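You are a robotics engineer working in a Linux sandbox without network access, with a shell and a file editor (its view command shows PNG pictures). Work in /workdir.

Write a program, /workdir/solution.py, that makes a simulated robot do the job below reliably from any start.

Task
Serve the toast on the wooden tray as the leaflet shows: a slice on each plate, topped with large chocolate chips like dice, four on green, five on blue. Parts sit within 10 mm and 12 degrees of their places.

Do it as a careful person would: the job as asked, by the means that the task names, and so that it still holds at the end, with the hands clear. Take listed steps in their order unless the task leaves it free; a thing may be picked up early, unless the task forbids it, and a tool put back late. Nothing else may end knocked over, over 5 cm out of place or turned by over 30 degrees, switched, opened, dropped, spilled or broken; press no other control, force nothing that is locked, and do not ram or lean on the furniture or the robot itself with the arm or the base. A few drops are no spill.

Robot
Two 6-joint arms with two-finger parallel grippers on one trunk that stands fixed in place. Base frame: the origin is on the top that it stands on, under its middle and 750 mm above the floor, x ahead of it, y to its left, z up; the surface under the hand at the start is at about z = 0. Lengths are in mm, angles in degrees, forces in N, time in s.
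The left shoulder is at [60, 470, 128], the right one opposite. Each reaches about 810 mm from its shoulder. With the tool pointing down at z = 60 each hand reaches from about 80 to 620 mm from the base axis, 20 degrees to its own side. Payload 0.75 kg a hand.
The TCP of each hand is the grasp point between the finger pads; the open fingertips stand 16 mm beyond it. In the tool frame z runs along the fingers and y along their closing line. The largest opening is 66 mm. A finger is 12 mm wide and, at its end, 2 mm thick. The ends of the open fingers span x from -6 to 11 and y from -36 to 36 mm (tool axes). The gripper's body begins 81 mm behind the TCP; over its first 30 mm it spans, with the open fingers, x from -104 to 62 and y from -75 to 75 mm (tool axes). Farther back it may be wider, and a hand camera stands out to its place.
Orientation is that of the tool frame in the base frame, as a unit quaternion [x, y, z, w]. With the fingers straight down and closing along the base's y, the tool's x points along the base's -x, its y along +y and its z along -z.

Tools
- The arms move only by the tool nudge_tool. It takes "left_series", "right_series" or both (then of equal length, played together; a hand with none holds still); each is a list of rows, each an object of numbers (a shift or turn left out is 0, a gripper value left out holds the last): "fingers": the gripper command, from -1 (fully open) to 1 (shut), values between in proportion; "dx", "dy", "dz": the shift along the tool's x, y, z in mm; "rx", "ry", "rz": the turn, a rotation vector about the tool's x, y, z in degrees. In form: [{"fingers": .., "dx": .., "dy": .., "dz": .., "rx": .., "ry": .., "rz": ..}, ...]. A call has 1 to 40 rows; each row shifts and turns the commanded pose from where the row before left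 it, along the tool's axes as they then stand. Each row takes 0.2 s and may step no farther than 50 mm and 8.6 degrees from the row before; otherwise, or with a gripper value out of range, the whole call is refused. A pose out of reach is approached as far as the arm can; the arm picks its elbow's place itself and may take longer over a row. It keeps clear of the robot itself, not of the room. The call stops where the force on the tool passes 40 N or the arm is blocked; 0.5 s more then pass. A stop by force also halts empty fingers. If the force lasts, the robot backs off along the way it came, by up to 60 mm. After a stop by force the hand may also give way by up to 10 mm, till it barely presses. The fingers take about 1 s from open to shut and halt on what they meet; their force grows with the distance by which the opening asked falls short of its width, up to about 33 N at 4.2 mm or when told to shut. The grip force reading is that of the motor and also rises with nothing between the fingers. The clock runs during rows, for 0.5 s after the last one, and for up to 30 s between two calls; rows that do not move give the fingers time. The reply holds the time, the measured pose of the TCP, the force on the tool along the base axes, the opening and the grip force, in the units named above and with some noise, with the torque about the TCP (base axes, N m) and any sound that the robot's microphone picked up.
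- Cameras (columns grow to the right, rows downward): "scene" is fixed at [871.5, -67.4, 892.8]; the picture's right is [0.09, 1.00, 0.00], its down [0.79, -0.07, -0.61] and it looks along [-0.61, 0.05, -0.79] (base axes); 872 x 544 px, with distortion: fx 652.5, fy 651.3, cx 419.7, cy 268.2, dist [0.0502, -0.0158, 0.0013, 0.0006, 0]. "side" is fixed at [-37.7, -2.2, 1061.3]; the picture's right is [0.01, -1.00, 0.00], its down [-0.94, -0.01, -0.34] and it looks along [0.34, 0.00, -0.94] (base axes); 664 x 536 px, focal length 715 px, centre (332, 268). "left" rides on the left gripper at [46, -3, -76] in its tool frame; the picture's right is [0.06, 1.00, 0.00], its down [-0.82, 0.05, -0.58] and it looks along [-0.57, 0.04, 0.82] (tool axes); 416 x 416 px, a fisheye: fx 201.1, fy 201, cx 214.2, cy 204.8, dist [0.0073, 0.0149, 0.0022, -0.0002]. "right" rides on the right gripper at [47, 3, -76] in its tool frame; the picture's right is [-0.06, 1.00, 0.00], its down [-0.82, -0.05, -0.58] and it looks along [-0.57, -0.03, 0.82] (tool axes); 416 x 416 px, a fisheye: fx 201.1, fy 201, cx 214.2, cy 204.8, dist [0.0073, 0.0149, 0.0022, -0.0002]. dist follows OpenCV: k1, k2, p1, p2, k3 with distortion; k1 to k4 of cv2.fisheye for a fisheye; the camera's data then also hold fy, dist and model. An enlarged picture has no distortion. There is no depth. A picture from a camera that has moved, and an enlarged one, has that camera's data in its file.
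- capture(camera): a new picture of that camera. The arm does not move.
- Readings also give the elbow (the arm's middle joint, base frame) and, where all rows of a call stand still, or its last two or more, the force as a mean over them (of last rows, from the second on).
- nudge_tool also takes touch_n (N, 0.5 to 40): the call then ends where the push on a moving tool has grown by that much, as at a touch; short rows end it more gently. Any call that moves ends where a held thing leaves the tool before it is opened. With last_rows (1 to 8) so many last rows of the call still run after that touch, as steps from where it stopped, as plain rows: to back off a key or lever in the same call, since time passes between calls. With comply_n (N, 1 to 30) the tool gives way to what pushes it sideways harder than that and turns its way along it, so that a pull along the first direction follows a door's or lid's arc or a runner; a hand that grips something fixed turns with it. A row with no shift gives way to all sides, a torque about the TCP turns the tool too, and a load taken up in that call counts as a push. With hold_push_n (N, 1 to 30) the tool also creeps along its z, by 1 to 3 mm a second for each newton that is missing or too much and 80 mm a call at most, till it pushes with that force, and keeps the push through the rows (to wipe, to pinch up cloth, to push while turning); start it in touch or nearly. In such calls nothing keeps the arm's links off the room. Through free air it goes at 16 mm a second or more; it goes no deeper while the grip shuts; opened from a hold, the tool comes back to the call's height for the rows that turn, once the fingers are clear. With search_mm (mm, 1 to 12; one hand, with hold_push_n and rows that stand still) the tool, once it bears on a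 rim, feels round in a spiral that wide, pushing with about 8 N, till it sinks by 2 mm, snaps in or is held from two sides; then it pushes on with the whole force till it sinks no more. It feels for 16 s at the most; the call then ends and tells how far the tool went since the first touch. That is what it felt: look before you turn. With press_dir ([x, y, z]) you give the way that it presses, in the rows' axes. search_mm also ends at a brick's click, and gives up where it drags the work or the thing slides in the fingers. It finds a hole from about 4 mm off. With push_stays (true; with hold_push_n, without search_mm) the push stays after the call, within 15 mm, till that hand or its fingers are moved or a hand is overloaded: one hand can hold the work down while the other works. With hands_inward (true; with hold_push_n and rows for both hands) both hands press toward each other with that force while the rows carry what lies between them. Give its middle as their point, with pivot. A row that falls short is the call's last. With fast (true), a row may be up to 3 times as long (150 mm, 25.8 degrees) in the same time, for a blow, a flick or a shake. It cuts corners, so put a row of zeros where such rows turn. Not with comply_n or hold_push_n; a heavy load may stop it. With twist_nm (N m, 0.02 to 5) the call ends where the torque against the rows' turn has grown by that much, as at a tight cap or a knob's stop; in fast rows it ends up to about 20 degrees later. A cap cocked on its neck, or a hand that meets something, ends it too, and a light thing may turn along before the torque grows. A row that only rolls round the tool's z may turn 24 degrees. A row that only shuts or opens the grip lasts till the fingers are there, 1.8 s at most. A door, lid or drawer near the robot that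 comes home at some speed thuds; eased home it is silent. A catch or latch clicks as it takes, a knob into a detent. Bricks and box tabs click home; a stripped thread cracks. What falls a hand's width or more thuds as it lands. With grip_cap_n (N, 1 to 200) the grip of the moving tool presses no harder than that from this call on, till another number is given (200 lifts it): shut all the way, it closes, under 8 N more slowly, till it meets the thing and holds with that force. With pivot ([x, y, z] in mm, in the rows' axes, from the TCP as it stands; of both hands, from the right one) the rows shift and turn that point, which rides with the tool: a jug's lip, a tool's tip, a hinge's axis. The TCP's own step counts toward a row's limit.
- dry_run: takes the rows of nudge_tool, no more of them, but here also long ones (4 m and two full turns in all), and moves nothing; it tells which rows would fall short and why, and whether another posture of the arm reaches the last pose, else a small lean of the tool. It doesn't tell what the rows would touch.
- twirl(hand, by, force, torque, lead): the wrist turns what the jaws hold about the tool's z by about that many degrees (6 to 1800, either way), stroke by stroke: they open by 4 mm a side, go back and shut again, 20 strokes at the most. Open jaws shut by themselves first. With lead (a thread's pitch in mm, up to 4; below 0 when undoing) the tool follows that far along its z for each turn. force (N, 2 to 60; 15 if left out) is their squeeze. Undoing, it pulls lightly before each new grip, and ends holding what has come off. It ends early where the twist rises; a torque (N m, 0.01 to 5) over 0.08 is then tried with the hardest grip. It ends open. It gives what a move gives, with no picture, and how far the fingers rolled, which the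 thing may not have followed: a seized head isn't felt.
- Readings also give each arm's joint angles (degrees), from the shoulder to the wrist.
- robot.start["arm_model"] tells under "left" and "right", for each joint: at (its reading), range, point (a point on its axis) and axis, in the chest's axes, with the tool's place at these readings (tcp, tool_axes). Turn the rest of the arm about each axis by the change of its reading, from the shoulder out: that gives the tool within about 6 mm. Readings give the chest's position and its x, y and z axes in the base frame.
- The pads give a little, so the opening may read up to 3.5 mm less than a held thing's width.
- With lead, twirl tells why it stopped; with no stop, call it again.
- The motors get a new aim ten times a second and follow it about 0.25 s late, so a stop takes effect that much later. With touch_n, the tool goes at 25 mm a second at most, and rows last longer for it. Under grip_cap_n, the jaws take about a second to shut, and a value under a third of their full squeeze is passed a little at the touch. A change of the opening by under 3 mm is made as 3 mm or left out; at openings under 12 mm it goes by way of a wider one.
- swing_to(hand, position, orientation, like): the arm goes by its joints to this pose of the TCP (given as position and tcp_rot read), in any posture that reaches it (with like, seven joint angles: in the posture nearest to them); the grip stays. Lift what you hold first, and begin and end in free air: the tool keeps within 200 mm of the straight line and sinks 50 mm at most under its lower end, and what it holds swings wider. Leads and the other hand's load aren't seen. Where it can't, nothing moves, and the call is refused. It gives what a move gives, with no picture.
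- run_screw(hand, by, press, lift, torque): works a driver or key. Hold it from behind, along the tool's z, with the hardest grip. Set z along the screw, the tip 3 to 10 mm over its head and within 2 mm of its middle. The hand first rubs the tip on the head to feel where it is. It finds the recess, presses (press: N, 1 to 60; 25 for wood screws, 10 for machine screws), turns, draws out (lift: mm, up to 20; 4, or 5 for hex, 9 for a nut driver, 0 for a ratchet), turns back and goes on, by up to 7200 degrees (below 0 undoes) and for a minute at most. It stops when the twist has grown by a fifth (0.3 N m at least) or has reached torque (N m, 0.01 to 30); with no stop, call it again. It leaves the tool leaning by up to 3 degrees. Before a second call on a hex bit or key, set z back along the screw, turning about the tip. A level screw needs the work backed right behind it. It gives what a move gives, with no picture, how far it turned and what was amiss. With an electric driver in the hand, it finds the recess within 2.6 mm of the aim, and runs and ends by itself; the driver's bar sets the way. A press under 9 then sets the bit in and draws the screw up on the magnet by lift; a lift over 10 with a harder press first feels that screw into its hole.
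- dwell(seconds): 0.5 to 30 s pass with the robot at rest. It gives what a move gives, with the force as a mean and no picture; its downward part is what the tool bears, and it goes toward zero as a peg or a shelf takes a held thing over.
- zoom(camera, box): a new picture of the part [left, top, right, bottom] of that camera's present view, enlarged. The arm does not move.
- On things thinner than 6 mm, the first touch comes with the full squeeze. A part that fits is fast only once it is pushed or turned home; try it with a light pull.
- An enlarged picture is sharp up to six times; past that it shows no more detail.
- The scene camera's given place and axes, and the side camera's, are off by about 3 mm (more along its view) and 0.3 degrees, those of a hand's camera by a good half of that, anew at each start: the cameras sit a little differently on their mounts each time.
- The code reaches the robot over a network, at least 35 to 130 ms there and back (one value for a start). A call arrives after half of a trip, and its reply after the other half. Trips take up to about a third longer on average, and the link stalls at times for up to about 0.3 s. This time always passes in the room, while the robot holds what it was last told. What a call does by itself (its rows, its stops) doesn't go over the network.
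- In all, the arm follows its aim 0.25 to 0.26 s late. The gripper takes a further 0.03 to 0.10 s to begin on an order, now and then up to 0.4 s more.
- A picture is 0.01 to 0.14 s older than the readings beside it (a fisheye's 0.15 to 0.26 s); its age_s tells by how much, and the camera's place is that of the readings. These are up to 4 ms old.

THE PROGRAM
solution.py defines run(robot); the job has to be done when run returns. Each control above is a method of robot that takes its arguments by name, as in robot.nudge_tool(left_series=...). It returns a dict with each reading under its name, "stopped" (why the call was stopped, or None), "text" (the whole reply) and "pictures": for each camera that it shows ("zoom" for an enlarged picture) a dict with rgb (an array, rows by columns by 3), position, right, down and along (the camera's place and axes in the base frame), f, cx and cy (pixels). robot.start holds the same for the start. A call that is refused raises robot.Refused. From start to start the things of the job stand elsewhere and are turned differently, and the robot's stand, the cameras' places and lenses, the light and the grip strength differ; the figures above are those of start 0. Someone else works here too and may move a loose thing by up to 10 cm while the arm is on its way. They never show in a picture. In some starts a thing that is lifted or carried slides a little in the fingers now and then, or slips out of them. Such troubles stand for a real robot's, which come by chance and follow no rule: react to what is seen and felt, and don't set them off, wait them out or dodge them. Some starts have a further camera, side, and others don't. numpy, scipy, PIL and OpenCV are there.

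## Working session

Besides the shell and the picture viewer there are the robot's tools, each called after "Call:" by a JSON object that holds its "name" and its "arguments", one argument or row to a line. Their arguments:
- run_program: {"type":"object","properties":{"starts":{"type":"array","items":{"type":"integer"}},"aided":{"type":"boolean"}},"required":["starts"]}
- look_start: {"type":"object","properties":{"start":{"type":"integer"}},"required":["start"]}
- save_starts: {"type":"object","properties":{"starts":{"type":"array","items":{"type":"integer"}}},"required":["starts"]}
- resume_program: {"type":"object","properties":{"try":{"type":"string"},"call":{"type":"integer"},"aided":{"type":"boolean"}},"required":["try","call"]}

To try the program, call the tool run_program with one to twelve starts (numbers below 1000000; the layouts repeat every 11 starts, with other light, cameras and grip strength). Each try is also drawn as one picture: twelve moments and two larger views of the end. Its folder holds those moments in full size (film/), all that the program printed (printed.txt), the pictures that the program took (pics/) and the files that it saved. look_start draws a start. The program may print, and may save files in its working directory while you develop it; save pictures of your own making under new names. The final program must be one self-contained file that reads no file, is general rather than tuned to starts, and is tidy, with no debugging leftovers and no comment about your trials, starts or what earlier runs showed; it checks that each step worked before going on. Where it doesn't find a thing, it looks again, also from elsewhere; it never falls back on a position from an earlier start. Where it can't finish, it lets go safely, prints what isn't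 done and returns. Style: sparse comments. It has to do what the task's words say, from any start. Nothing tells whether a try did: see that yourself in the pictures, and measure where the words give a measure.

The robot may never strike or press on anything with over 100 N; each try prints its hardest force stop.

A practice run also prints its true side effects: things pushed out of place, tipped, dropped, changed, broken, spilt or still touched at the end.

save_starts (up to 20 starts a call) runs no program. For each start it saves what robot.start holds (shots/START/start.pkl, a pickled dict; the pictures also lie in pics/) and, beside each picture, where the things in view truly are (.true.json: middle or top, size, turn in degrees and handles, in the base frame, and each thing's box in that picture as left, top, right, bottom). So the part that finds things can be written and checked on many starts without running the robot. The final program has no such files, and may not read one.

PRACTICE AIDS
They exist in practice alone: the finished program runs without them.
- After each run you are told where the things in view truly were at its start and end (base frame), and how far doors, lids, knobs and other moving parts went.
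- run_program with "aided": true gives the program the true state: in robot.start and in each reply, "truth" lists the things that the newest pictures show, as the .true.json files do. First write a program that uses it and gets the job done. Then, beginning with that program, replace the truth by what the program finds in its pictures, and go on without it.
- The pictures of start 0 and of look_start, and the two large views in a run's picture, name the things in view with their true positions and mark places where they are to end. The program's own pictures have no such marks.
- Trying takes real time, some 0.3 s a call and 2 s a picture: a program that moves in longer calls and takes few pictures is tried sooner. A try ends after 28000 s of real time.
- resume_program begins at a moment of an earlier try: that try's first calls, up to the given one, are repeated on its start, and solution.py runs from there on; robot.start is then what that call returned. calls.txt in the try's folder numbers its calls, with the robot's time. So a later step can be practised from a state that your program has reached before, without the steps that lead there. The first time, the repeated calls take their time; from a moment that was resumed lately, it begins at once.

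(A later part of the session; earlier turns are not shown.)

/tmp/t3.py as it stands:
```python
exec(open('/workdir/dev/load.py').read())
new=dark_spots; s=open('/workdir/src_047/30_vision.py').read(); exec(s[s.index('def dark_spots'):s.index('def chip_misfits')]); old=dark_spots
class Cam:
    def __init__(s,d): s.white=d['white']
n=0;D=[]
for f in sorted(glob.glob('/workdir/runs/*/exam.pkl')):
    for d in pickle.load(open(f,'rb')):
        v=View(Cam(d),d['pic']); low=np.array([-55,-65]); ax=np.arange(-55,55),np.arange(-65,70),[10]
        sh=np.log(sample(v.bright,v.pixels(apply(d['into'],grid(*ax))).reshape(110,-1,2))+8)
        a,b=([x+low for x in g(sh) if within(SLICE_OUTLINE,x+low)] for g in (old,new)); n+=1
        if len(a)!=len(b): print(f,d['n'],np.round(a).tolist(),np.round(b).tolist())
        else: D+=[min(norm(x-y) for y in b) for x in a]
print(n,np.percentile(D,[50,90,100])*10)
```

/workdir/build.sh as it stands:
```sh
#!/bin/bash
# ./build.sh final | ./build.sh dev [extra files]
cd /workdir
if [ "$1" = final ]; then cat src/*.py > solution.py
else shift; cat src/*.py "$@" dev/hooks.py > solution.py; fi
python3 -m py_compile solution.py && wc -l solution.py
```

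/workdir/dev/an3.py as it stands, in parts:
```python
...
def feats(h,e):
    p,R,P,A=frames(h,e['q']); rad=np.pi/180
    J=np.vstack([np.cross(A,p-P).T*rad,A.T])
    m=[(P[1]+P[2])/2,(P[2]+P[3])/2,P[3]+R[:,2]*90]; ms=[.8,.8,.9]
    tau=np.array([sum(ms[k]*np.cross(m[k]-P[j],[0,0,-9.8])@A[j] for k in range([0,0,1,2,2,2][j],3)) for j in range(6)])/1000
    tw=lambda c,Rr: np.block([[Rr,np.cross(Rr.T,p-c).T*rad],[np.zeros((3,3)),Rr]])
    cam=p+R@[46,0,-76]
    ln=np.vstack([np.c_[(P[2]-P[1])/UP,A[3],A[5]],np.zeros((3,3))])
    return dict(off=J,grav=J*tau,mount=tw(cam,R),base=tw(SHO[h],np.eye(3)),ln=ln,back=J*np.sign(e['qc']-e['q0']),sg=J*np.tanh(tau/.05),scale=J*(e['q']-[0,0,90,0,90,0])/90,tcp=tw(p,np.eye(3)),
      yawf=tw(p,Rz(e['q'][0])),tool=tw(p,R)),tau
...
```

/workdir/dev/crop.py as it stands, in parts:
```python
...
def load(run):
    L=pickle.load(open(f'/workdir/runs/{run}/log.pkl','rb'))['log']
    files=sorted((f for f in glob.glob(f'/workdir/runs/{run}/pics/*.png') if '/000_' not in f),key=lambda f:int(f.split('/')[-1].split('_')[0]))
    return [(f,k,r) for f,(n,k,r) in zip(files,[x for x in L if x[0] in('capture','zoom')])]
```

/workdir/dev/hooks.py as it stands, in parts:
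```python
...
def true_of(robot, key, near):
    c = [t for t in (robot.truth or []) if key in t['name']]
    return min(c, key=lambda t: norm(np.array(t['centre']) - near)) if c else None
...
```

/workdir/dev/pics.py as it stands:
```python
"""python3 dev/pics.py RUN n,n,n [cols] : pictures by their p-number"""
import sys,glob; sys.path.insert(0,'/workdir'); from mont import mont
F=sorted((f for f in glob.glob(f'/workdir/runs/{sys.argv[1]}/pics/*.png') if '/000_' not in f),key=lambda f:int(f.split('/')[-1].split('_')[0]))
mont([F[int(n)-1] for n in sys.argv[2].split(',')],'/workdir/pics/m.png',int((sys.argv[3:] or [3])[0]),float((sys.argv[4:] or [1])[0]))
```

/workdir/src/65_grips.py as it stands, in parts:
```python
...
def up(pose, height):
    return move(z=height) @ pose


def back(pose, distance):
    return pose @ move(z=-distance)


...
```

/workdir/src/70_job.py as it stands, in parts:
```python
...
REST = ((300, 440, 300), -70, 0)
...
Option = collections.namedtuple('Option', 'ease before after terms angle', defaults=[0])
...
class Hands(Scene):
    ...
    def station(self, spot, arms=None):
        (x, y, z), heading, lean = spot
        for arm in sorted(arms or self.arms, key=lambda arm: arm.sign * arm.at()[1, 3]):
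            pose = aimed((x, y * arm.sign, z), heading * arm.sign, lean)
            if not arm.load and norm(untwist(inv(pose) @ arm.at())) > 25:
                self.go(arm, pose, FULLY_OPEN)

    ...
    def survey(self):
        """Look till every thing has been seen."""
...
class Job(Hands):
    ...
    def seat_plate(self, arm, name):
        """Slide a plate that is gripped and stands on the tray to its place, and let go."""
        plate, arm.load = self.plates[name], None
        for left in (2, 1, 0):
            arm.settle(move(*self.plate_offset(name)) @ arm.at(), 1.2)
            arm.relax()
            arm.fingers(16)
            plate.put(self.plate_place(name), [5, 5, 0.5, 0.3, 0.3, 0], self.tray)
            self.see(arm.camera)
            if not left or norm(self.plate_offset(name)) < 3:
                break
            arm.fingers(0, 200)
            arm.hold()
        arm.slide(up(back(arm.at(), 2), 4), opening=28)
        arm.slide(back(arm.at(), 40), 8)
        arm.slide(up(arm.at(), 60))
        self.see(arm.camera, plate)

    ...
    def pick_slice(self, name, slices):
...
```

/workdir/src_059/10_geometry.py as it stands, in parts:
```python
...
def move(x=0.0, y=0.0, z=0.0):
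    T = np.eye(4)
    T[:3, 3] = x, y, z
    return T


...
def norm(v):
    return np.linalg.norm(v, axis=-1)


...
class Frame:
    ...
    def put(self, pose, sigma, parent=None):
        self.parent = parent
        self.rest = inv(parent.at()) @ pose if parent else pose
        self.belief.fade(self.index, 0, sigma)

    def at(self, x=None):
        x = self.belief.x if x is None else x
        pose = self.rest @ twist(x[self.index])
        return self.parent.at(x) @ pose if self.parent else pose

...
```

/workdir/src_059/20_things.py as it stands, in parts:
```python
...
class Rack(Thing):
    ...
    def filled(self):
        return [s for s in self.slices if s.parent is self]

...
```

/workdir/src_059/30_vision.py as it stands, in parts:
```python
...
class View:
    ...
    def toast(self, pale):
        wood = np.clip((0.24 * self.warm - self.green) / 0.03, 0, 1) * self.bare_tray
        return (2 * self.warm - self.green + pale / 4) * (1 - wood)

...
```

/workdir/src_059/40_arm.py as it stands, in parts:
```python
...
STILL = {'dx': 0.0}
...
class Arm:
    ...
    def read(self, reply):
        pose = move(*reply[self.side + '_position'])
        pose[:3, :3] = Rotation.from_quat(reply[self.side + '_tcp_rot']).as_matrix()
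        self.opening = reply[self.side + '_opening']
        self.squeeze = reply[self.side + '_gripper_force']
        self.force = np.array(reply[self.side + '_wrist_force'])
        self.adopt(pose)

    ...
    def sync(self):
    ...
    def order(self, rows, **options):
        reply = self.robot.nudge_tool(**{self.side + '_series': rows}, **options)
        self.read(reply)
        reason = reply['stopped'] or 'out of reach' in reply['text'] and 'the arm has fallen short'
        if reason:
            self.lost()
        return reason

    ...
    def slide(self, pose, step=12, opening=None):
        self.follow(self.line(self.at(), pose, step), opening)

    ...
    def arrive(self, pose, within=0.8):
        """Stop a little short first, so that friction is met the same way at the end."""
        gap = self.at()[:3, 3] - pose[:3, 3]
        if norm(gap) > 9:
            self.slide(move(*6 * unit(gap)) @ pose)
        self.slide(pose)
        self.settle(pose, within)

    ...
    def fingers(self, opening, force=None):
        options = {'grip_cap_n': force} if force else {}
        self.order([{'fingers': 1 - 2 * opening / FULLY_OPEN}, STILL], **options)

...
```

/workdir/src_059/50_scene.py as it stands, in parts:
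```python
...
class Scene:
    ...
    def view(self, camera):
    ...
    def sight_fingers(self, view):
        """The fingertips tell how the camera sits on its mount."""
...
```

View /workdir/pics/m.png

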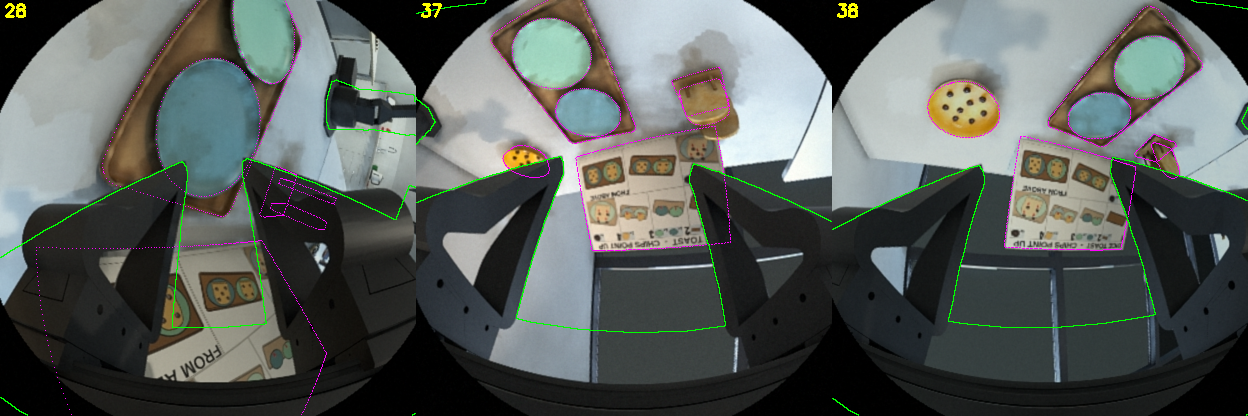

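```bash
cd /workdir && cat > dev/holds.py <<'E'
import pickle,glob,sys,numpy as np
R=[]
for f in sorted(sum((glob.glob(f'/workdir/runs/{p}*/log.pkl') for p in sys.argv[1].split(',')),[])):
    L=pickle.load(open(f,'rb'))['log']; cur=None; full={}
    for i,(n,k,r) in enumerate(L):
        if not isinstance(r,dict) or n!='nudge_tool': continue
        side='left' if 'left_series' in k else 'right'; row=k[side+'_series'][0]; op,F=r[side+'_opening'],r[side+'_gripper_force']
        if cur and side==cur['side'] and 'fingers' in row: R.append(cur); cur=None
        if row.get('fingers')==1 and op<1: full[side]=F
        if k.get('grip_cap_n')==1: cur=dict(f=f.split('/')[-2].replace('_start','/'),i=i+1,side=side,full=full.get(side,0),ask=33*(1-row['fingers']),s=[],t0=r['time_s'])
        if cur: cur['s'].append((r['time_s']-cur['t0'],r[cur['side']+'_opening'],r[cur['side']+'_gripper_force'],bool(r['stopped']),len(k[side+'_series'])))
quiet=[]
for c in R:
    s=np.array(c['s'])
    if np.ptp(s[:,1])<.6 and s[:,2].max()<3.5 and s[:,2].min()>.5 and not s[:,3].any(): quiet.append((round(c['full']),float(np.median(s[:,1])),round(float(s[:,2].mean()),1)))
    elif s[:,2].max()>.5: print(c['f'],c['i'],f"full {c['full']} ask {c['ask']:.1f}",' '.join(f"{t:.0f}s:{o}/{F}{'!'*int(x)}" for j,(t,o,F,x,n) in enumerate(s) if j==0 or x or abs(o-s[j-1,1])>.4 or abs(F-s[j-1,2])>.8)[:230])
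print(len(quiet),' '.join(f'{a}:{b}/{c}' for a,b,c in sorted(quiet)))
E
python3 dev/holds.py 046,048,049,05,06; grep -n "grip_cap_n\": 1[,}]\|grip_cap_n=1[,)]" runs/059_start79/calls.txt | head -3 | cut -c1-300; sed -n 100p runs/059_start79/calls.txt | cut -c1-300; cat dev/xgrip.py
```

```text
046/32 151 full 25.5 ask 11.3 0s:11.5/1.3 12s:16.5/0.0
046/33 155 full 25.5 ask 11.3 0s:11.5/1.9 1s:11.5/2.8 2s:11.5/1.3 12s:16.5/0.1
046/34 142 full 20.7 ask 11.3 0s:11.8/1.8 5s:16.6/0.1
046/34 220 full 20.6 ask 11.3 0s:11.8/1.3 2s:11.8/1.0 4s:10.7/0.1!
046/34 254 full 20.3 ask 11.3 0s:11.8/1.8 9s:16.6/0.1
046/35 177 full 24.2 ask 11.3 0s:11.5/1.5 13s:16.5/0.0
046/39 147 full 25.6 ask 11.3 0s:11.5/1.5 12s:16.5/0.0
046/40 182 full 16.0 ask 11.3 0s:11.8/1.4 12s:16.7/0.1
048/47 174 full 24.8 ask 11.3 0s:11.3/2.9! 2s:11.3/3.3
049/44 91 full 25.7 ask 11.3 0s:11.5/2.1 22s:16.6/0.0
049/44 132 full 25.7 ask 11.3 0s:12.6/0.9
049/44 216 full 25.9 ask 11.3 0s:11.5/2.3 2s:11.5/2.5 14s:16.6/0.1
049/44 275 full 25.4 ask 11.3 0s:11.2/0.6!
049/44 280 full 25.4 ask 10.9 0s:11.2/0.8 1s:11.2/1.1! 2s:11.2/0.0
049/44 285 full 25.4 ask 10.3 0s:8.6/7.6 1s:13.7/0.0 2s:10.8/0.8
049/44 290 full 25.4 ask 9.3 0s:7.2/5.8! 1s:9.7/0.0
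049/45 97 full 25.9 ask 11.3 0s:11.5/1.6 16s:16.5/0.2
049/46 95 full 25.9 ask 11.3 0s:11.5/1.9 14s:11.5/1.7 19s:16.6/0.5
049/47 103 full 25.2 ask 11.3 0s:11.5/1.9 15s:16.6/0.1
049/50 92 full 23.9 ask 11.3 0s:11.5/2.0 13s:16.5/0.0
049/50 177 full 23.3 ask 11.3 0s:11.5/1.1 2s:11.5/2.2 16s:16.5/0.0
049/51 93 full 21.3 ask 11.3 0s:11.6/1.3 16s:16.5/0.1
049/51 151 full 21.2 ask 10.9 0s:12.2/1.9
049/51 193 full 21.3 ask 11.3 0s:11.6/2.0 17s:16.5/0.0
049/52 103 full 19.9 ask 11.3 0s:11.8/1.5 10s:16.7/0.0
049/53 92 full 21.4 ask 11.3 0s:11.6/1.9 17s:16.6/0.0
049/53 131 full 21.4 ask 11.3 0s:11.6/2.0 19s:16.6/0.0
056/187 113 full 25.8 ask 11.3 0s:11.6/1.4 5s:11.3/1.8! 19s:11.3/1.2 31s:11.3/2.2 40s:11.3/1.4 48s:11.6/2.5 50s:11.6/0.2!
057/71 106 full 20.0 ask 11.3 0s:11.8/1.4! 2s:11.8/0.9 28s:11.8/1.7 30s:11.8/2.0
058/66 159 full 24.9 ask 11.3 0s:11.5/2.1 5s:11.5/0.1!
058/76 155 full 19.4 ask 11.3 0s:11.5/1.6
060/84 96 full 25.6 ask 11.3 0s:11.6/1.5 4s:10.1/1.3! 5s:11.6/0.1
79 16:11.7/1.0 17:11.5/1.4 18:11.5/1.6 18:11.6/1.5 18:11.6/1.6 18:11.6/1.6 18:11.6/1.6 18:11.7/1.4 19:11.5/1.5 19:11.8/1.3 19:11.8/1.6 19:11.8/1.8 20:11.5/1.3 20:11.5/1.3 20:11.5/1.5 20:11.7/1.7 20:11.8/1.8 20:11.8/1.8 21:11.6/1.4 21:12.5/1.3 22:11.5/1.3 22:11.5/1.5 22:11.7/1.4 23:11.6/1.5 23:11.6/1.6 23:11.6/1.6 23:11.6/1.8 23:11.6/1.8 23:11.7/1.5 24:11.5/1.4 24:11.5/1.5 24:11.5/2.0 24:11.8/1.4 24:12.4/0.9 25:11.5/1.6 25:11.5/1.6 25:11.5/1.6 25:11.5/1.7 25:11.5/1.7 25:11.5/1.8 25:11.5/1.8 25:11.5/1.8 25:11.5/1.9 25:11.5/1.9 25:11.5/2.0 25:11.7/2.0 25:11.7/2.1 26:11.1/2.5 26:11.4/1.5 26:11.4/1.7 26:11.4/1.7 26:11.4/1.7 26:11.4/1.8 26:11.5/1.6 26:11.5/1.6 26:11.5/1.7 26:11.5/1.7 26:11.5/1.7 26:11.5/1.8 26:11.5/1.8 26:11.5/1.8 26:11.5/1.8 26:11.5/1.8 26:11.5/1.9 26:11.5/1.9 26:11.5/1.9 26:11.5/1.9 26:11.5/2.0 26:11.6/1.5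 26:11.6/1.6 26:11.6/1.6 26:11.6/1.8 26:11.6/1.8 26:11.6/1.9 26:11.6/2.0 26:11.6/2.1 26:11.8/1.3 26:12.2/1.1 26:12.4/1.1
100 192.5 s capture

def run(robot):
    job = Job(robot); rng = np.random.default_rng(1)
    F = lambda o: 1 - o / 33
    def one(arm, ask, cap):
        W = arm.opening
        arm.order([{'fingers': F(ask)}, STILL], grip_cap_n=cap)
        s = [(arm.opening, arm.squeeze)]
        arm.order([STILL] * 2); s.append((arm.opening, arm.squeeze))
        f = np.array(s)[:, 1]; o = np.array(s)[:, 0]
        print(f'{W}>' * (W != 30) + (f'{o[-1]}/{f.mean():.1f}' if np.ptp(o) < .3 and np.ptp(f) < 2 else 'K' + ','.join(f'{a}/{b:.0f}' for a, b in s)), end=' ')
        return f[-1] < .4 and o[-1] < 11.5
    for arm in job.arms: arm.fingers(66); job.sight_fingers(job.view(arm.camera))
    job.survey(); job.station(REST)
    job.slice_places = lambda arm, *a: [Option(1, arm.at(), None, None)]
    plans = [[(10.3, 1, 14)], [(10.3, 1, 14)]]
    def grips(arm):
        home = arm.at(); dead = 0
        for ask, reset, n in plans.pop(0):
            print('\n', ask, end=': ')
            for k in range(n):
                if reset: arm.slide(back(home, 45), 25); arm.fingers(0, 200); arm.fingers(30)
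                arm.slide(home @ move(y=rng.uniform(-1.5, 1.5)) @ Rz(rng.uniform(-2, 2)) @ Rx(rng.uniform(-1.5, 1.5)))
                dead += one(arm, ask, 2 if plans else 2.6); arm.fingers(30)
                if dead > 1: return
    def pinch(arm, toast, *a, **k):
        grips(arm); arm.slide(back(arm.at(), 70))
        toast.put(toast.at(), np.zeros(6)); toast.known = True
        raise Trouble
    job.pinch = pinch
    for _ in range(2):
        try: job.pick_slice('green', job.rack.filled())
        except Trouble as e: print(e)
```

```bash
cd /workdir; cat > dev/xgrip2.py <<'E'


def run(robot):
    job = Job(robot)
    for arm in job.arms: job.sight_fingers(job.view(arm.camera))
    job.survey(); job.station(REST)
    job.slice_places = lambda arm, *a: [Option(1, arm.at(), None, None)]
    def pinch(arm, toast, *a, **k):
        home = arm.at(); P = toast.at()[:3, 3]; cap = caps.pop(0); print('\ncap', cap, end=': ')
        def rel():
            t = true_of(robot, 'slice', P); return np.array(t['centre']) if t else np.zeros(3)
        c0 = rel(); dead = 0
        for n in range(9):
            try:
                arm.fingers(14, cap); W = arm.opening; arm.fingers(12.05); s = [(arm.opening, arm.squeeze)]
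                arm.order([STILL]); s.append((arm.opening, arm.squeeze)); r0 = rel() - arm.at()[:3, 3]; stop = ''
                try: arm.slide(up(arm.at(), 48), 8)
                except Trouble: stop = 'STOP'
                s.append((arm.opening, arm.squeeze)); arm.order([STILL]); s.append((arm.opening, arm.squeeze)); d = norm(rel() - arm.at()[:3, 3] - r0)
                o, f = np.array(s).T
                print(f'{W}>' * (n == 0) + (f'{o[-1]}/{f.mean():.1f}' if np.ptp(o) < .3 and np.ptp(f) < 1.2 else 'K' + ','.join(f'{a}/{b:.0f}' for a, b in s)) + stop + f'(d{d:.0f})' * bool(d > 3.5), end=' ')
                arm.sync()
                if f[-1] > .5: arm.slide(up(home, 2 + min(d, 15)), 10)
                arm.fingers(30); arm.slide(up(home, 50), 25); arm.fingers(0, 200); arm.fingers(30)
                sh = rel() - c0; c0 = rel(); home = move(*sh) @ home
                dead += f[0] < .4
                if dead > 1 or norm(sh) > 25: break
                arm.arrive(home, 2)
            except Trouble as e: print(e); break
        arm.slide(back(arm.at(), 70)); toast.put(toast.at(), np.zeros(6)); toast.known = True
        raise Trouble
    job.pinch = pinch; caps = [200, 1]
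    for _ in range(2):
        try: job.pick_slice('green', job.rack.filled())
        except Trouble as e: print(e, end='')
E
./build.sh dev dev/xgrip2.py
```

```text
2144 solution.py
```

Call:
{"name": "run_program", "arguments": {
  "starts": [84,187,34,83,40],
  "aided": true
}}

```text
start 84: the program ran to its end; ended at 201 s after 126 calls; force stops 0; side effects: none; picture: runs/061_start84/film.png
truly, at the start (base frame, mm): wooden tray middle [286.0, 20.0, 9.0], turned 174.0 degrees; green plate middle [214.0, 306.0, 10.0], turned 174.0 degrees; toast slice middle [377.0, 262.0, 67.0], turned -84.0 degrees; large chocolate chip middle [458.0, -332.0, 10.0], turned -89.0 degrees; large chocolate chip middle [490.0, -307.0, 10.0], turned -42.0 degrees; large chocolate chip middle [491.0, -266.0, 10.0], turned 5.0 degrees; large chocolate chip middle [459.0, -240.0, 10.0], turned 52.0 degrees; blue plate middle [147.0, -254.0, 10.0], turned 90.0 degrees; toast slice middle [428.0, 268.0, 67.0], turned -84.0 degrees; large chocolate chip middle [419.0, -249.0, 10.0], turned 99.0 degrees; large chocolate chip middle [401.0, -286.0, 10.0], turned 146.0 degrees; large chocolate chip middle [418.0, -323.0, 10.0], turned -167.0 degrees; large chocolate chip middle [461.0, -296.0, 10.0], turned -120.0 degrees; large chocolate chip middle [434.0, -276.0, 10.0], turned -73.0 degrees; wide yellow dish middle [448.0, -286.0, 16.0], turned -89.0 degrees; wooden toast stand middle [403.0, 265.0, 28.0], turned -84.0 degrees
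truly, at the end (base frame, mm): wooden tray middle [286.0, 20.0, 9.0], turned 174.0 degrees; green plate middle [214.0, 306.0, 10.0], turned 174.0 degrees; toast slice middle [369.0, 357.0, 45.0], turned 96.0 degrees; large chocolate chip middle [458.0, -332.0, 10.0], turned -89.0 degrees; large chocolate chip middle [490.0, -307.0, 10.0], turned -42.0 degrees; large chocolate chip middle [491.0, -266.0, 10.0], turned 5.0 degrees; large chocolate chip middle [459.0, -240.0, 10.0], turned 52.0 degrees; blue plate middle [147.0, -254.0, 10.0], turned 90.0 degrees; toast slice middle [444.0, 174.0, 45.0], turned 97.0 degrees; large chocolate chip middle [419.0, -249.0, 10.0], turned 99.0 degrees; large chocolate chip middle [401.0, -286.0, 10.0], turned 146.0 degrees; large chocolate chip middle [418.0, -323.0, 10.0], turned -167.0 degrees; large chocolate chip middle [461.0, -296.0, 10.0], turned -120.0 degrees; large chocolate chip middle [434.0, -276.0, 10.0], turned -73.0 degrees; wooden toast stand middle [402.0, 265.0, 28.0], turned -84.0 degrees; leaflet middle [617.0, 80.0, 133.0], turned -89.0 degrees

cap 200: 13.9>11.6/1.6(d47) 11.0/0.1(d48) 11.0/0.1(d47) 
cap 1: 13.9>11.0/2.8(d45) 12.5/1.4(d47) 11.6/1.6(d47) 11.0/0.1(d47) K9.9/0,13.0/0,9.9/0,13.0/0(d51) calls 126 pics 12 time 201.1

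start 187: the program ran to its end; ended at 283 s after 193 calls; force stops 0; side effects: none; picture: runs/061_start187/film.png
truly, at the start (base frame, mm): wooden tray middle [255.0, 17.0, 9.0], turned 22.0 degrees; green plate middle [122.0, 290.0, 10.0], turned 72.0 degrees; toast slice middle [349.0, 329.0, 67.0], turned -109.0 degrees; large chocolate chip middle [478.0, -306.0, 10.0], turned -107.0 degrees; large chocolate chip middle [516.0, -292.0, 10.0], turned -60.0 degrees; large chocolate chip middle [529.0, -253.0, 10.0], turned -13.0 degrees; large chocolate chip middle [507.0, -219.0, 10.0], turned 34.0 degrees; blue plate middle [201.0, -276.0, 10.0], turned 52.0 degrees; toast slice middle [398.0, 312.0, 67.0], turned -109.0 degrees; large chocolate chip middle [466.0, -215.0, 10.0], turned 81.0 degrees; large chocolate chip middle [438.0, -244.0, 10.0], turned 128.0 degrees; large chocolate chip middle [443.0, -285.0, 10.0], turned 175.0 degrees; large chocolate chip middle [492.0, -273.0, 10.0], turned -138.0 degrees; large chocolate chip middle [472.0, -246.0, 10.0], turned -91.0 degrees; leaflet middle [569.0, 83.0, 133.0], turned -91.0 degrees; wide yellow dish middle [482.0, -259.0, 16.0], turned -107.0 degrees
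truly, at the end (base frame, mm): wooden tray middle [255.0, 17.0, 9.0], turned 22.0 degrees; green plate middle [122.0, 290.0, 10.0], turned 72.0 degrees; toast slice middle [353.0, 338.0, 67.0], turned -109.0 degrees; large chocolate chip middle [478.0, -306.0, 10.0], turned -107.0 degrees; large chocolate chip middle [516.0, -292.0, 10.0], turned -60.0 degrees; large chocolate chip middle [529.0, -253.0, 10.0], turned -13.0 degrees; large chocolate chip middle [507.0, -219.0, 10.0], turned 34.0 degrees; blue plate middle [201.0, -276.0, 10.0], turned 52.0 degrees; toast slice middle [428.0, 401.0, 45.0], turned 71.0 degrees; large chocolate chip middle [466.0, -215.0, 10.0], turned 81.0 degrees; large chocolate chip middle [438.0, -244.0, 10.0], turned 128.0 degrees; large chocolate chip middle [443.0, -285.0, 10.0], turned 175.0 degrees; large chocolate chip middle [492.0, -273.0, 10.0], turned -138.0 degrees; large chocolate chip middle [472.0, -246.0, 10.0], turned -91.0 degrees; wooden toast stand middle [373.0, 320.0, 28.0], turned -110.0 degrees; leaflet middle [569.0, 83.0, 133.0], turned -91.0 degrees

cap 200: 13.9>11.6/1.6(d47) 11.6/1.6(d48) 11.6/1.5(d47) 11.6/1.7(d48) 11.6/1.4(d48) 11.6/1.5(d47) 11.6/1.6(d47) 11.6/1.6(d46) 11.6/1.5(d47) 
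cap 1: 13.9>11.0/3.1(d47) 12.2/0.0(d48) 10.4/0.4(d46) K10.4/0,10.4/0,12.5/2,10.1/0(d50) calls 193 pics 12 time 283.0

start 34: the program ran to its end; ended at 248 s after 169 calls; force stops 0; side effects: none; picture: runs/061_start34/film.png
truly, at the start (base frame, mm): wooden tray middle [281.0, 12.0, 9.0], turned 83.0 degrees; green plate middle [158.0, 305.0, 10.0], turned 86.0 degrees; toast slice middle [351.0, 328.0, 67.0], turned -94.0 degrees; large chocolate chip middle [567.0, -281.0, 10.0], turned -52.0 degrees; large chocolate chip middle [578.0, -242.0, 10.0], turned -5.0 degrees; large chocolate chip middle [553.0, -209.0, 10.0], turned 42.0 degrees; large chocolate chip middle [512.0, -208.0, 10.0], turned 89.0 degrees; blue plate middle [148.0, -307.0, 10.0], turned -19.0 degrees; toast slice middle [403.0, 325.0, 67.0], turned -94.0 degrees; large chocolate chip middle [486.0, -239.0, 10.0], turned 136.0 degrees; large chocolate chip middle [494.0, -279.0, 10.0], turned -177.0 degrees; large chocolate chip middle [530.0, -298.0, 10.0], turned -130.0 degrees; large chocolate chip middle [548.0, -251.0, 10.0], turned -83.0 degrees; large chocolate chip middle [514.0, -251.0, 10.0], turned -36.0 degrees; leaflet middle [569.0, 142.0, 133.0], turned -92.0 degrees; wooden toast stand middle [377.0, 326.0, 28.0], turned -94.0 degrees
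truly, at the end (base frame, mm): wooden tray middle [281.0, 12.0, 9.0], turned 83.0 degrees; green plate middle [158.0, 305.0, 10.0], turned 86.0 degrees; toast slice middle [343.0, 233.0, 44.0], turned 85.0 degrees; large chocolate chip middle [567.0, -281.0, 10.0], turned -52.0 degrees; large chocolate chip middle [578.0, -242.0, 10.0], turned -5.0 degrees; large chocolate chip middle [553.0, -209.0, 10.0], turned 42.0 degrees; large chocolate chip middle [512.0, -208.0, 10.0], turned 89.0 degrees; blue plate middle [148.0, -307.0, 10.0], turned -19.0 degrees; toast slice middle [407.0, 419.0, 45.0], turned 86.0 degrees; large chocolate chip middle [486.0, -239.0, 10.0], turned 136.0 degrees; large chocolate chip middle [494.0, -279.0, 10.0], turned -177.0 degrees; large chocolate chip middle [530.0, -298.0, 10.0], turned -130.0 degrees; large chocolate chip middle [548.0, -251.0, 10.0], turned -83.0 degrees; large chocolate chip middle [514.0, -251.0, 10.0], turned -36.0 degrees; wooden toast stand middle [374.0, 327.0, 28.0], turned -94.0 degrees; leaflet middle [569.0, 142.0, 133.0], turned -92.0 degrees

cap 200: 14.1>11.8/1.7(d46) 11.8/1.9(d46) 11.8/1.5(d47) 11.8/1.8(d49) 11.1/0.1(d46) 11.1/0.0(d46) 
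cap 1: 14.1>12.2/0.1(d48) 11.5/1.2(d47) 10.7/2.3(d47) 11.5/1.1(d47) K10.0/0,10.0/0,12.9/0,10.0/0(d48) calls 169 pics 12 time 248.4

start 83: the program ran to its end; ended at 162 s after 102 calls; force stops 0; side effects: none; picture: runs/061_start83/film.png
truly, at the start (base frame, mm): wooden tray middle [274.0, -12.0, 9.0], turned 2.0 degrees; green plate middle [163.0, 277.0, 10.0], turned 115.0 degrees; toast slice middle [431.0, 204.0, 67.0], turned -94.0 degrees; large chocolate chip middle [498.0, -423.0, 10.0], turned -79.0 degrees; large chocolate chip middle [526.0, -393.0, 10.0], turned -32.0 degrees; large chocolate chip middle [520.0, -353.0, 10.0], turned 15.0 degrees; large chocolate chip middle [484.0, -333.0, 10.0], turned 62.0 degrees; blue plate middle [263.0, -298.0, 10.0], turned -131.0 degrees; toast slice middle [483.0, 200.0, 67.0], turned -94.0 degrees; large chocolate chip middle [446.0, -348.0, 10.0], turned 109.0 degrees; large chocolate chip middle [434.0, -387.0, 10.0], turned 156.0 degrees; large chocolate chip middle [457.0, -420.0, 10.0], turned -157.0 degrees; large chocolate chip middle [495.0, -388.0, 10.0], turned -110.0 degrees; large chocolate chip middle [466.0, -372.0, 10.0], turned -63.0 degrees; wide yellow dish middle [481.0, -380.0, 16.0], turned -79.0 degrees; wooden toast stand middle [457.0, 202.0, 28.0], turned -94.0 degrees
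truly, at the end (base frame, mm): wooden tray middle [274.0, -12.0, 9.0], turned 1.0 degrees; green plate middle [163.0, 277.0, 10.0], turned 115.0 degrees; toast slice middle [366.0, 134.0, 19.0], turned -4.0 degrees; large chocolate chip middle [498.0, -423.0, 10.0], turned -79.0 degrees; large chocolate chip middle [526.0, -393.0, 10.0], turned -32.0 degrees; large chocolate chip middle [520.0, -353.0, 10.0], turned 15.0 degrees; large chocolate chip middle [484.0, -333.0, 10.0], turned 62.0 degrees; blue plate middle [263.0, -298.0, 10.0], turned -131.0 degrees; toast slice middle [476.0, 97.0, 42.0], turned 85.0 degrees; large chocolate chip middle [446.0, -348.0, 10.0], turned 109.0 degrees; large chocolate chip middle [434.0, -387.0, 10.0], turned 156.0 degrees; large chocolate chip middle [457.0, -420.0, 10.0], turned -157.0 degrees; large chocolate chip middle [495.0, -388.0, 10.0], turned -110.0 degrees; large chocolate chip middle [466.0, -372.0, 10.0], turned -63.0 degrees; wooden toast stand middle [456.0, 203.0, 28.0], turned -94.0 degrees; leaflet middle [624.0, -30.0, 133.0], turned -90.0 degrees

cap 200: 14.0>11.5/1.6(d49) 10.8/0.1(d48) 10.8/0.0(d48) 
cap 1: 14.0>12.2/0.1(d50) K10.1/1,10.1/1,10.1/0,12.9/0(d50) K10.1/0,10.1/0,12.9/0,12.9/0(d50) calls 102 pics 12 time 162.1

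start 40: the program ran to its end; ended at 286 s after 204 calls; force stops 0; side effects: none; picture: runs/061_start40/film.png
truly, at the start (base frame, mm): wooden tray middle [286.0, 20.0, 9.0], turned 174.0 degrees; green plate middle [214.0, 306.0, 10.0], turned 174.0 degrees; toast slice middle [377.0, 262.0, 67.0], turned -84.0 degrees; large chocolate chip middle [458.0, -332.0, 10.0], turned -89.0 degrees; large chocolate chip middle [490.0, -307.0, 10.0], turned -42.0 degrees; large chocolate chip middle [491.0, -266.0, 10.0], turned 5.0 degrees; large chocolate chip middle [459.0, -240.0, 10.0], turned 52.0 degrees; blue plate middle [147.0, -254.0, 10.0], turned 90.0 degrees; toast slice middle [428.0, 268.0, 67.0], turned -84.0 degrees; large chocolate chip middle [419.0, -249.0, 10.0], turned 99.0 degrees; large chocolate chip middle [401.0, -286.0, 10.0], turned 146.0 degrees; large chocolate chip middle [418.0, -323.0, 10.0], turned -167.0 degrees; large chocolate chip middle [461.0, -296.0, 10.0], turned -120.0 degrees; large chocolate chip middle [434.0, -276.0, 10.0], turned -73.0 degrees; wide yellow dish middle [448.0, -286.0, 16.0], turned -89.0 degrees; wooden toast stand middle [403.0, 265.0, 28.0], turned -84.0 degrees
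truly, at the end (base frame, mm): wooden tray middle [286.0, 20.0, 9.0], turned 174.0 degrees; green plate middle [214.0, 306.0, 10.0], turned 174.0 degrees; toast slice middle [448.0, 142.0, 16.0], turned -171.0 degrees; large chocolate chip middle [458.0, -332.0, 10.0], turned -89.0 degrees; large chocolate chip middle [490.0, -307.0, 10.0], turned -42.0 degrees; large chocolate chip middle [491.0, -266.0, 10.0], turned 5.0 degrees; large chocolate chip middle [459.0, -240.0, 10.0], turned 52.0 degrees; blue plate middle [147.0, -254.0, 10.0], turned 90.0 degrees; toast slice middle [432.0, 239.0, 67.0], turned -85.0 degrees; large chocolate chip middle [419.0, -249.0, 10.0], turned 99.0 degrees; large chocolate chip middle [401.0, -286.0, 10.0], turned 146.0 degrees; large chocolate chip middle [418.0, -323.0, 10.0], turned -167.0 degrees; large chocolate chip middle [461.0, -296.0, 10.0], turned -120.0 degrees; large chocolate chip middle [434.0, -276.0, 10.0], turned -73.0 degrees; wooden toast stand middle [404.0, 265.0, 28.0], turned -84.0 degrees; leaflet middle [617.0, 80.0, 133.0], turned -89.0 degrees

cap 200: 14.1>11.8/1.4(d46) 11.8/1.3(d47) 11.8/1.4(d47) 11.0/0.1(d46) 11.0/0.1(d49) 
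cap 1: 14.1>11.4/2.4(d48) 11.4/2.4(d47) 11.4/2.3(d47) 11.8/1.1(d46) 12.5/0.1(d48) 10.6/1.3(d47) 11.4/0.7(d48) 10.6/1.1(d46) 10.6/1.1(d47) calls 204 pics 14 time 286.3
```

```bash
cd /workdir; python3 - <<'E'
s=open('/workdir/dev/xgrip2.py').read()
s=s.replace("t = true_of(robot, 'slice', P); return np.array(t['centre']) if t else np.zeros(3)","return min((np.array(t['centre']) for t in robot.log[-1][2]['truth'] if 'slice' in t['name']), key=lambda c: abs((c - P) @ toast.at()[:3, 2]))")
s=s.replace("caps = [200, 1]","caps = [200, 200]").replace("range(9)","range(6)").replace("up(arm.at(), 48)","up(arm.at(), 60)").replace("2 + min(d, 15)","1")
open('/workdir/dev/xgrip2.py','w').write(s)
E
./build.sh dev dev/xgrip2.py; python3 dev/pics.py 060_start96 3,4,5,6,7,8,9,10 4 0.6 2>&1 | tail -3; cat dev/t3.py
```

```text
2144 solution.py
"""python3 dev/t3.py RUNS : first survey on recorded lookout pictures"""
import os; os.environ['OMP_NUM_THREADS']=os.environ['OPENBLAS_NUM_THREADS']='1'
exec(open('/workdir/dev/load.py').read()); cv2.setNumThreads(0)
import multiprocessing as mp
class More(Exception): pass
class R:
    class Refused(Exception): pass
    def __init__(s,d):
        L=pickle.load(open(f'{d}/log.pkl','rb')); s.start=L['start']
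        files=sorted((f for f in glob.glob(f'{d}/pics/*.png') if '/000_' not in f),key=lambda f:int(f.split('/')[-1].split('_')[0]))
        s.groups=[]; cur={}; k=0; state=dict(s.start); s.truth={}
        for name,kw,r in L['log']:
            if not isinstance(r,dict): continue
            if r['pictures']:
                c=kw['camera']; cur[c]=dict(r['pictures'][c],rgb=cv2.imread(files[k])[...,::-1]); k+=1
                for t in r.get('truth') or []: s.truth.setdefault(t['name'],t)
            else:
                if cur:
                    if 'left' not in cur or 'right' not in cur: break
                    s.groups.append((cur,dict(state))); cur={}
                state.update({k:v for k,v in r.items() if k.startswith(('left','right'))})
        s.i=0
    def capture(s,camera): return dict(pictures={camera:s.groups[s.i][0][camera]})
class J(Job):
    def station(s,spot,arms=None):
        if spot is REST: return
        r=s.robot; r.i+=1
        if r.i>=len(r.groups): r.i-=1; raise More
        for a in s.arms: a.read(r.groups[r.i][1])
    def end_merit(s,e): return 0
def one(d):
    r=R(d)
    if len(r.groups)<3 or not r.truth: return None
    j=J(r); out=[]; E={}
    try: j.prepare()
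    except (More,Trouble): out.append('MORE')
    for th,key in ((j.tray,'tray'),(j.dish,'dish'),(j.plates['green'],'green'),(j.plates['blue'],'blue'),(j.leaflet,'leaflet'),(j.rack,'stand')):
        if not th.known: out.append(key+' unknown'); continue
        T=th.at(); c=[t for t in r.truth.values() if key in t['name'] or out[:1]==['MORE'] and key in('green','blue') and 'plate' in t['name']]
        if not c: continue
        t=min(c,key=lambda t:norm(T[:2,3]-t['centre'][:2])); e=apply(T,(97*(key=='leaflet'),0,0))[:2]-t['centre'][:2]; E[key]=norm(e)
        if norm(e)>(30 if key=='leaflet' else 11): out.append(f'{key} {e.round()}')
    return d.split('/')[-1],len(j.fixed),r.i,len(r.groups)-1,out,E
if __name__=='__main__':
    D={}
    for p in sys.argv[1].split(','):
        for f in sorted(glob.glob(f'/workdir/runs/{p}*/log.pkl')): D[f.split('start')[-1]]=f[:-8]
    with mp.Pool(2) as p: Rs=[x for x in p.map(one,list(D.values())) if x]
    print(len(Rs),'runs')
    for x in Rs:
        if x[4] or x[2]!=2: print(*x[:5])
    for k in ('tray','dish','green','blue','leaflet','stand'): print(k,np.percentile([x[5][k] for x in Rs if k in x[5]],[50,90,100]))
```

Call:
{"name": "run_program", "arguments": {
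  "starts": [84,83,66,26],
  "aided": true
}}

```text
start 84: the program ran to its end; ended at 278 s after 182 calls; force stops 0; side effects: none; picture: runs/062_start84/film.png
truly, at the start (base frame, mm): wooden tray middle [286.0, 20.0, 9.0], turned 174.0 degrees; green plate middle [214.0, 306.0, 10.0], turned 174.0 degrees; toast slice middle [377.0, 262.0, 67.0], turned -84.0 degrees; large chocolate chip middle [458.0, -332.0, 10.0], turned -89.0 degrees; large chocolate chip middle [490.0, -307.0, 10.0], turned -42.0 degrees; large chocolate chip middle [491.0, -266.0, 10.0], turned 5.0 degrees; large chocolate chip middle [459.0, -240.0, 10.0], turned 52.0 degrees; blue plate middle [147.0, -254.0, 10.0], turned 90.0 degrees; toast slice middle [428.0, 268.0, 67.0], turned -84.0 degrees; large chocolate chip middle [419.0, -249.0, 10.0], turned 99.0 degrees; large chocolate chip middle [401.0, -286.0, 10.0], turned 146.0 degrees; large chocolate chip middle [418.0, -323.0, 10.0], turned -167.0 degrees; large chocolate chip middle [461.0, -296.0, 10.0], turned -120.0 degrees; large chocolate chip middle [434.0, -276.0, 10.0], turned -73.0 degrees; wide yellow dish middle [448.0, -286.0, 16.0], turned -89.0 degrees; wooden toast stand middle [403.0, 265.0, 28.0], turned -84.0 degrees
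truly, at the end (base frame, mm): wooden tray middle [286.0, 20.0, 9.0], turned 174.0 degrees; green plate middle [214.0, 306.0, 10.0], turned 174.0 degrees; toast slice middle [379.0, 248.0, 67.0], turned -85.0 degrees; large chocolate chip middle [458.0, -332.0, 10.0], turned -89.0 degrees; large chocolate chip middle [490.0, -307.0, 10.0], turned -42.0 degrees; large chocolate chip middle [491.0, -266.0, 10.0], turned 5.0 degrees; large chocolate chip middle [459.0, -240.0, 10.0], turned 52.0 degrees; blue plate middle [147.0, -254.0, 10.0], turned 90.0 degrees; toast slice middle [431.0, 260.0, 67.0], turned -84.0 degrees; large chocolate chip middle [419.0, -249.0, 10.0], turned 99.0 degrees; large chocolate chip middle [401.0, -286.0, 10.0], turned 146.0 degrees; large chocolate chip middle [418.0, -323.0, 10.0], turned -167.0 degrees; large chocolate chip middle [461.0, -296.0, 10.0], turned -120.0 degrees; large chocolate chip middle [434.0, -276.0, 10.0], turned -73.0 degrees; wooden toast stand middle [403.0, 266.0, 28.0], turned -84.0 degrees; leaflet middle [617.0, 80.0, 133.0], turned -89.0 degrees

cap 200: 13.9>11.6/1.5 11.6/1.6 11.6/1.5 11.6/1.8 11.6/1.6 11.6/1.5 
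cap 200: 13.9>11.6/1.6 11.6/1.7 11.6/1.5 11.6/1.6 11.6/1.6 11.6/1.5 calls 182 pics 12 time 277.9

start 83: the program ran to its end; ended at 214 s after 134 calls; force stops 0; side effects: none; picture: runs/062_start83/film.png
truly, at the start (base frame, mm): wooden tray middle [274.0, -12.0, 9.0], turned 2.0 degrees; green plate middle [163.0, 277.0, 10.0], turned 115.0 degrees; toast slice middle [431.0, 204.0, 67.0], turned -94.0 degrees; large chocolate chip middle [498.0, -423.0, 10.0], turned -79.0 degrees; large chocolate chip middle [526.0, -393.0, 10.0], turned -32.0 degrees; large chocolate chip middle [520.0, -353.0, 10.0], turned 15.0 degrees; large chocolate chip middle [484.0, -333.0, 10.0], turned 62.0 degrees; blue plate middle [263.0, -298.0, 10.0], turned -131.0 degrees; toast slice middle [483.0, 200.0, 67.0], turned -94.0 degrees; large chocolate chip middle [446.0, -348.0, 10.0], turned 109.0 degrees; large chocolate chip middle [434.0, -387.0, 10.0], turned 156.0 degrees; large chocolate chip middle [457.0, -420.0, 10.0], turned -157.0 degrees; large chocolate chip middle [495.0, -388.0, 10.0], turned -110.0 degrees; large chocolate chip middle [466.0, -372.0, 10.0], turned -63.0 degrees; wide yellow dish middle [481.0, -380.0, 16.0], turned -79.0 degrees; wooden toast stand middle [457.0, 202.0, 28.0], turned -94.0 degrees
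truly, at the end (base frame, mm): wooden tray middle [274.0, -12.0, 9.0], turned 2.0 degrees; green plate middle [163.0, 277.0, 10.0], turned 115.0 degrees; toast slice middle [431.0, 197.0, 67.0], turned -95.0 degrees; large chocolate chip middle [498.0, -423.0, 10.0], turned -79.0 degrees; large chocolate chip middle [526.0, -393.0, 10.0], turned -32.0 degrees; large chocolate chip middle [520.0, -353.0, 10.0], turned 15.0 degrees; large chocolate chip middle [484.0, -333.0, 10.0], turned 62.0 degrees; blue plate middle [263.0, -298.0, 10.0], turned -131.0 degrees; toast slice middle [482.0, 295.0, 45.0], turned 86.0 degrees; large chocolate chip middle [446.0, -348.0, 10.0], turned 109.0 degrees; large chocolate chip middle [434.0, -387.0, 10.0], turned 156.0 degrees; large chocolate chip middle [457.0, -420.0, 10.0], turned -157.0 degrees; large chocolate chip middle [495.0, -388.0, 10.0], turned -110.0 degrees; large chocolate chip middle [466.0, -372.0, 10.0], turned -63.0 degrees; wooden toast stand middle [457.0, 202.0, 28.0], turned -94.0 degrees; leaflet middle [624.0, -30.0, 133.0], turned -90.0 degrees

cap 200: 14.0>11.5/1.7 11.5/1.8 11.5/1.6 11.5/1.8 11.5/1.8 K11.5/2,11.5/2,11.5/1,11.5/2 
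cap 200: 14.0>11.5/1.8 11.5/1.6 calls 134 pics 12 time 213.8

start 66: the program ran to its end; ended at 282 s after 186 calls; force stops 0; side effects: none; picture: runs/062_start66/film.png
truly, at the start (base frame, mm): wooden tray middle [255.0, 17.0, 9.0], turned 22.0 degrees; green plate middle [122.0, 290.0, 10.0], turned 72.0 degrees; toast slice middle [349.0, 329.0, 67.0], turned -109.0 degrees; large chocolate chip middle [478.0, -306.0, 10.0], turned -107.0 degrees; large chocolate chip middle [516.0, -292.0, 10.0], turned -60.0 degrees; large chocolate chip middle [529.0, -254.0, 10.0], turned -13.0 degrees; large chocolate chip middle [507.0, -219.0, 10.0], turned 34.0 degrees; blue plate middle [201.0, -276.0, 10.0], turned 52.0 degrees; toast slice middle [398.0, 312.0, 67.0], turned -109.0 degrees; large chocolate chip middle [466.0, -215.0, 10.0], turned 81.0 degrees; large chocolate chip middle [438.0, -244.0, 10.0], turned 128.0 degrees; large chocolate chip middle [443.0, -285.0, 10.0], turned 175.0 degrees; large chocolate chip middle [492.0, -273.0, 10.0], turned -138.0 degrees; large chocolate chip middle [472.0, -246.0, 10.0], turned -91.0 degrees; leaflet middle [569.0, 83.0, 133.0], turned -91.0 degrees; wooden toast stand middle [373.0, 320.0, 28.0], turned -109.0 degrees
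truly, at the end (base frame, mm): wooden tray middle [255.0, 17.0, 9.0], turned 22.0 degrees; green plate middle [122.0, 290.0, 10.0], turned 72.0 degrees; toast slice middle [347.0, 328.0, 67.0], turned -109.0 degrees; large chocolate chip middle [478.0, -306.0, 10.0], turned -107.0 degrees; large chocolate chip middle [516.0, -292.0, 10.0], turned -60.0 degrees; large chocolate chip middle [529.0, -254.0, 10.0], turned -13.0 degrees; large chocolate chip middle [507.0, -219.0, 10.0], turned 34.0 degrees; blue plate middle [201.0, -276.0, 10.0], turned 52.0 degrees; toast slice middle [398.0, 318.0, 67.0], turned -109.0 degrees; large chocolate chip middle [466.0, -215.0, 10.0], turned 81.0 degrees; large chocolate chip middle [438.0, -244.0, 10.0], turned 128.0 degrees; large chocolate chip middle [443.0, -285.0, 10.0], turned 175.0 degrees; large chocolate chip middle [492.0, -273.0, 10.0], turned -138.0 degrees; large chocolate chip middle [472.0, -246.0, 10.0], turned -91.0 degrees; wooden toast stand middle [371.0, 321.0, 28.0], turned -109.0 degrees; leaflet middle [569.0, 83.0, 133.0], turned -91.0 degrees

cap 200: 14.0>11.5/1.6 11.5/1.9 11.5/1.6 K11.5/2,11.5/3,11.5/2,11.5/2 11.5/2.0 11.5/1.8 
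cap 200: 14.0>K11.5/1,11.5/3,11.5/1,11.5/2 11.5/2.0 11.5/1.7 11.5/1.8 11.5/1.8 11.5/2.0 calls 186 pics 12 time 281.6

start 26: the program ran to its end; ended at 281 s after 182 calls; force stops 0; side effects: none; picture: runs/062_start26/film.png
truly, at the start (base frame, mm): wooden tray middle [273.0, -42.0, 9.0], turned -170.0 degrees; green plate middle [206.0, 325.0, 10.0], turned -108.0 degrees; toast slice middle [399.0, 173.0, 67.0], turned -104.0 degrees; large chocolate chip middle [471.0, -366.0, 10.0], turned -84.0 degrees; large chocolate chip middle [501.0, -338.0, 10.0], turned -37.0 degrees; large chocolate chip middle [498.0, -297.0, 10.0], turned 10.0 degrees; large chocolate chip middle [464.0, -274.0, 10.0], turned 57.0 degrees; blue plate middle [242.0, -360.0, 10.0], turned -67.0 degrees; toast slice middle [450.0, 161.0, 67.0], turned -104.0 degrees; large chocolate chip middle [425.0, -286.0, 10.0], turned 104.0 degrees; large chocolate chip middle [410.0, -324.0, 10.0], turned 151.0 degrees; large chocolate chip middle [431.0, -360.0, 10.0], turned -162.0 degrees; large chocolate chip middle [471.0, -330.0, 10.0], turned -115.0 degrees; large chocolate chip middle [442.0, -312.0, 10.0], turned -68.0 degrees; wooden toast stand middle [424.0, 167.0, 28.0], turned -104.0 degrees; wide yellow dish middle [457.0, -321.0, 16.0], turned -84.0 degrees
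truly, at the end (base frame, mm): wooden tray middle [273.0, -42.0, 9.0], turned -170.0 degrees; green plate middle [206.0, 325.0, 10.0], turned -108.0 degrees; toast slice middle [399.0, 173.0, 67.0], turned -104.0 degrees; large chocolate chip middle [471.0, -366.0, 10.0], turned -84.0 degrees; large chocolate chip middle [501.0, -338.0, 10.0], turned -37.0 degrees; large chocolate chip middle [498.0, -297.0, 10.0], turned 10.0 degrees; large chocolate chip middle [464.0, -274.0, 10.0], turned 57.0 degrees; blue plate middle [242.0, -360.0, 10.0], turned -67.0 degrees; toast slice middle [449.0, 162.0, 67.0], turned -104.0 degrees; large chocolate chip middle [425.0, -286.0, 10.0], turned 104.0 degrees; large chocolate chip middle [410.0, -324.0, 10.0], turned 151.0 degrees; large chocolate chip middle [431.0, -360.0, 10.0], turned -162.0 degrees; large chocolate chip middle [471.0, -330.0, 10.0], turned -115.0 degrees; large chocolate chip middle [442.0, -312.0, 10.0], turned -68.0 degrees; wooden toast stand middle [424.0, 167.0, 28.0], turned -104.0 degrees; leaflet middle [621.0, 3.0, 133.0], turned -88.0 degrees

cap 200: 13.9>11.6/1.5 11.6/1.8 11.6/1.9 11.6/1.8 11.6/1.8 11.6/1.8 
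cap 200: 13.9>11.6/1.6 11.6/2.0 11.6/1.7 11.6/1.7 11.6/1.6 11.6/1.9 calls 182 pics 12 time 281.2
```

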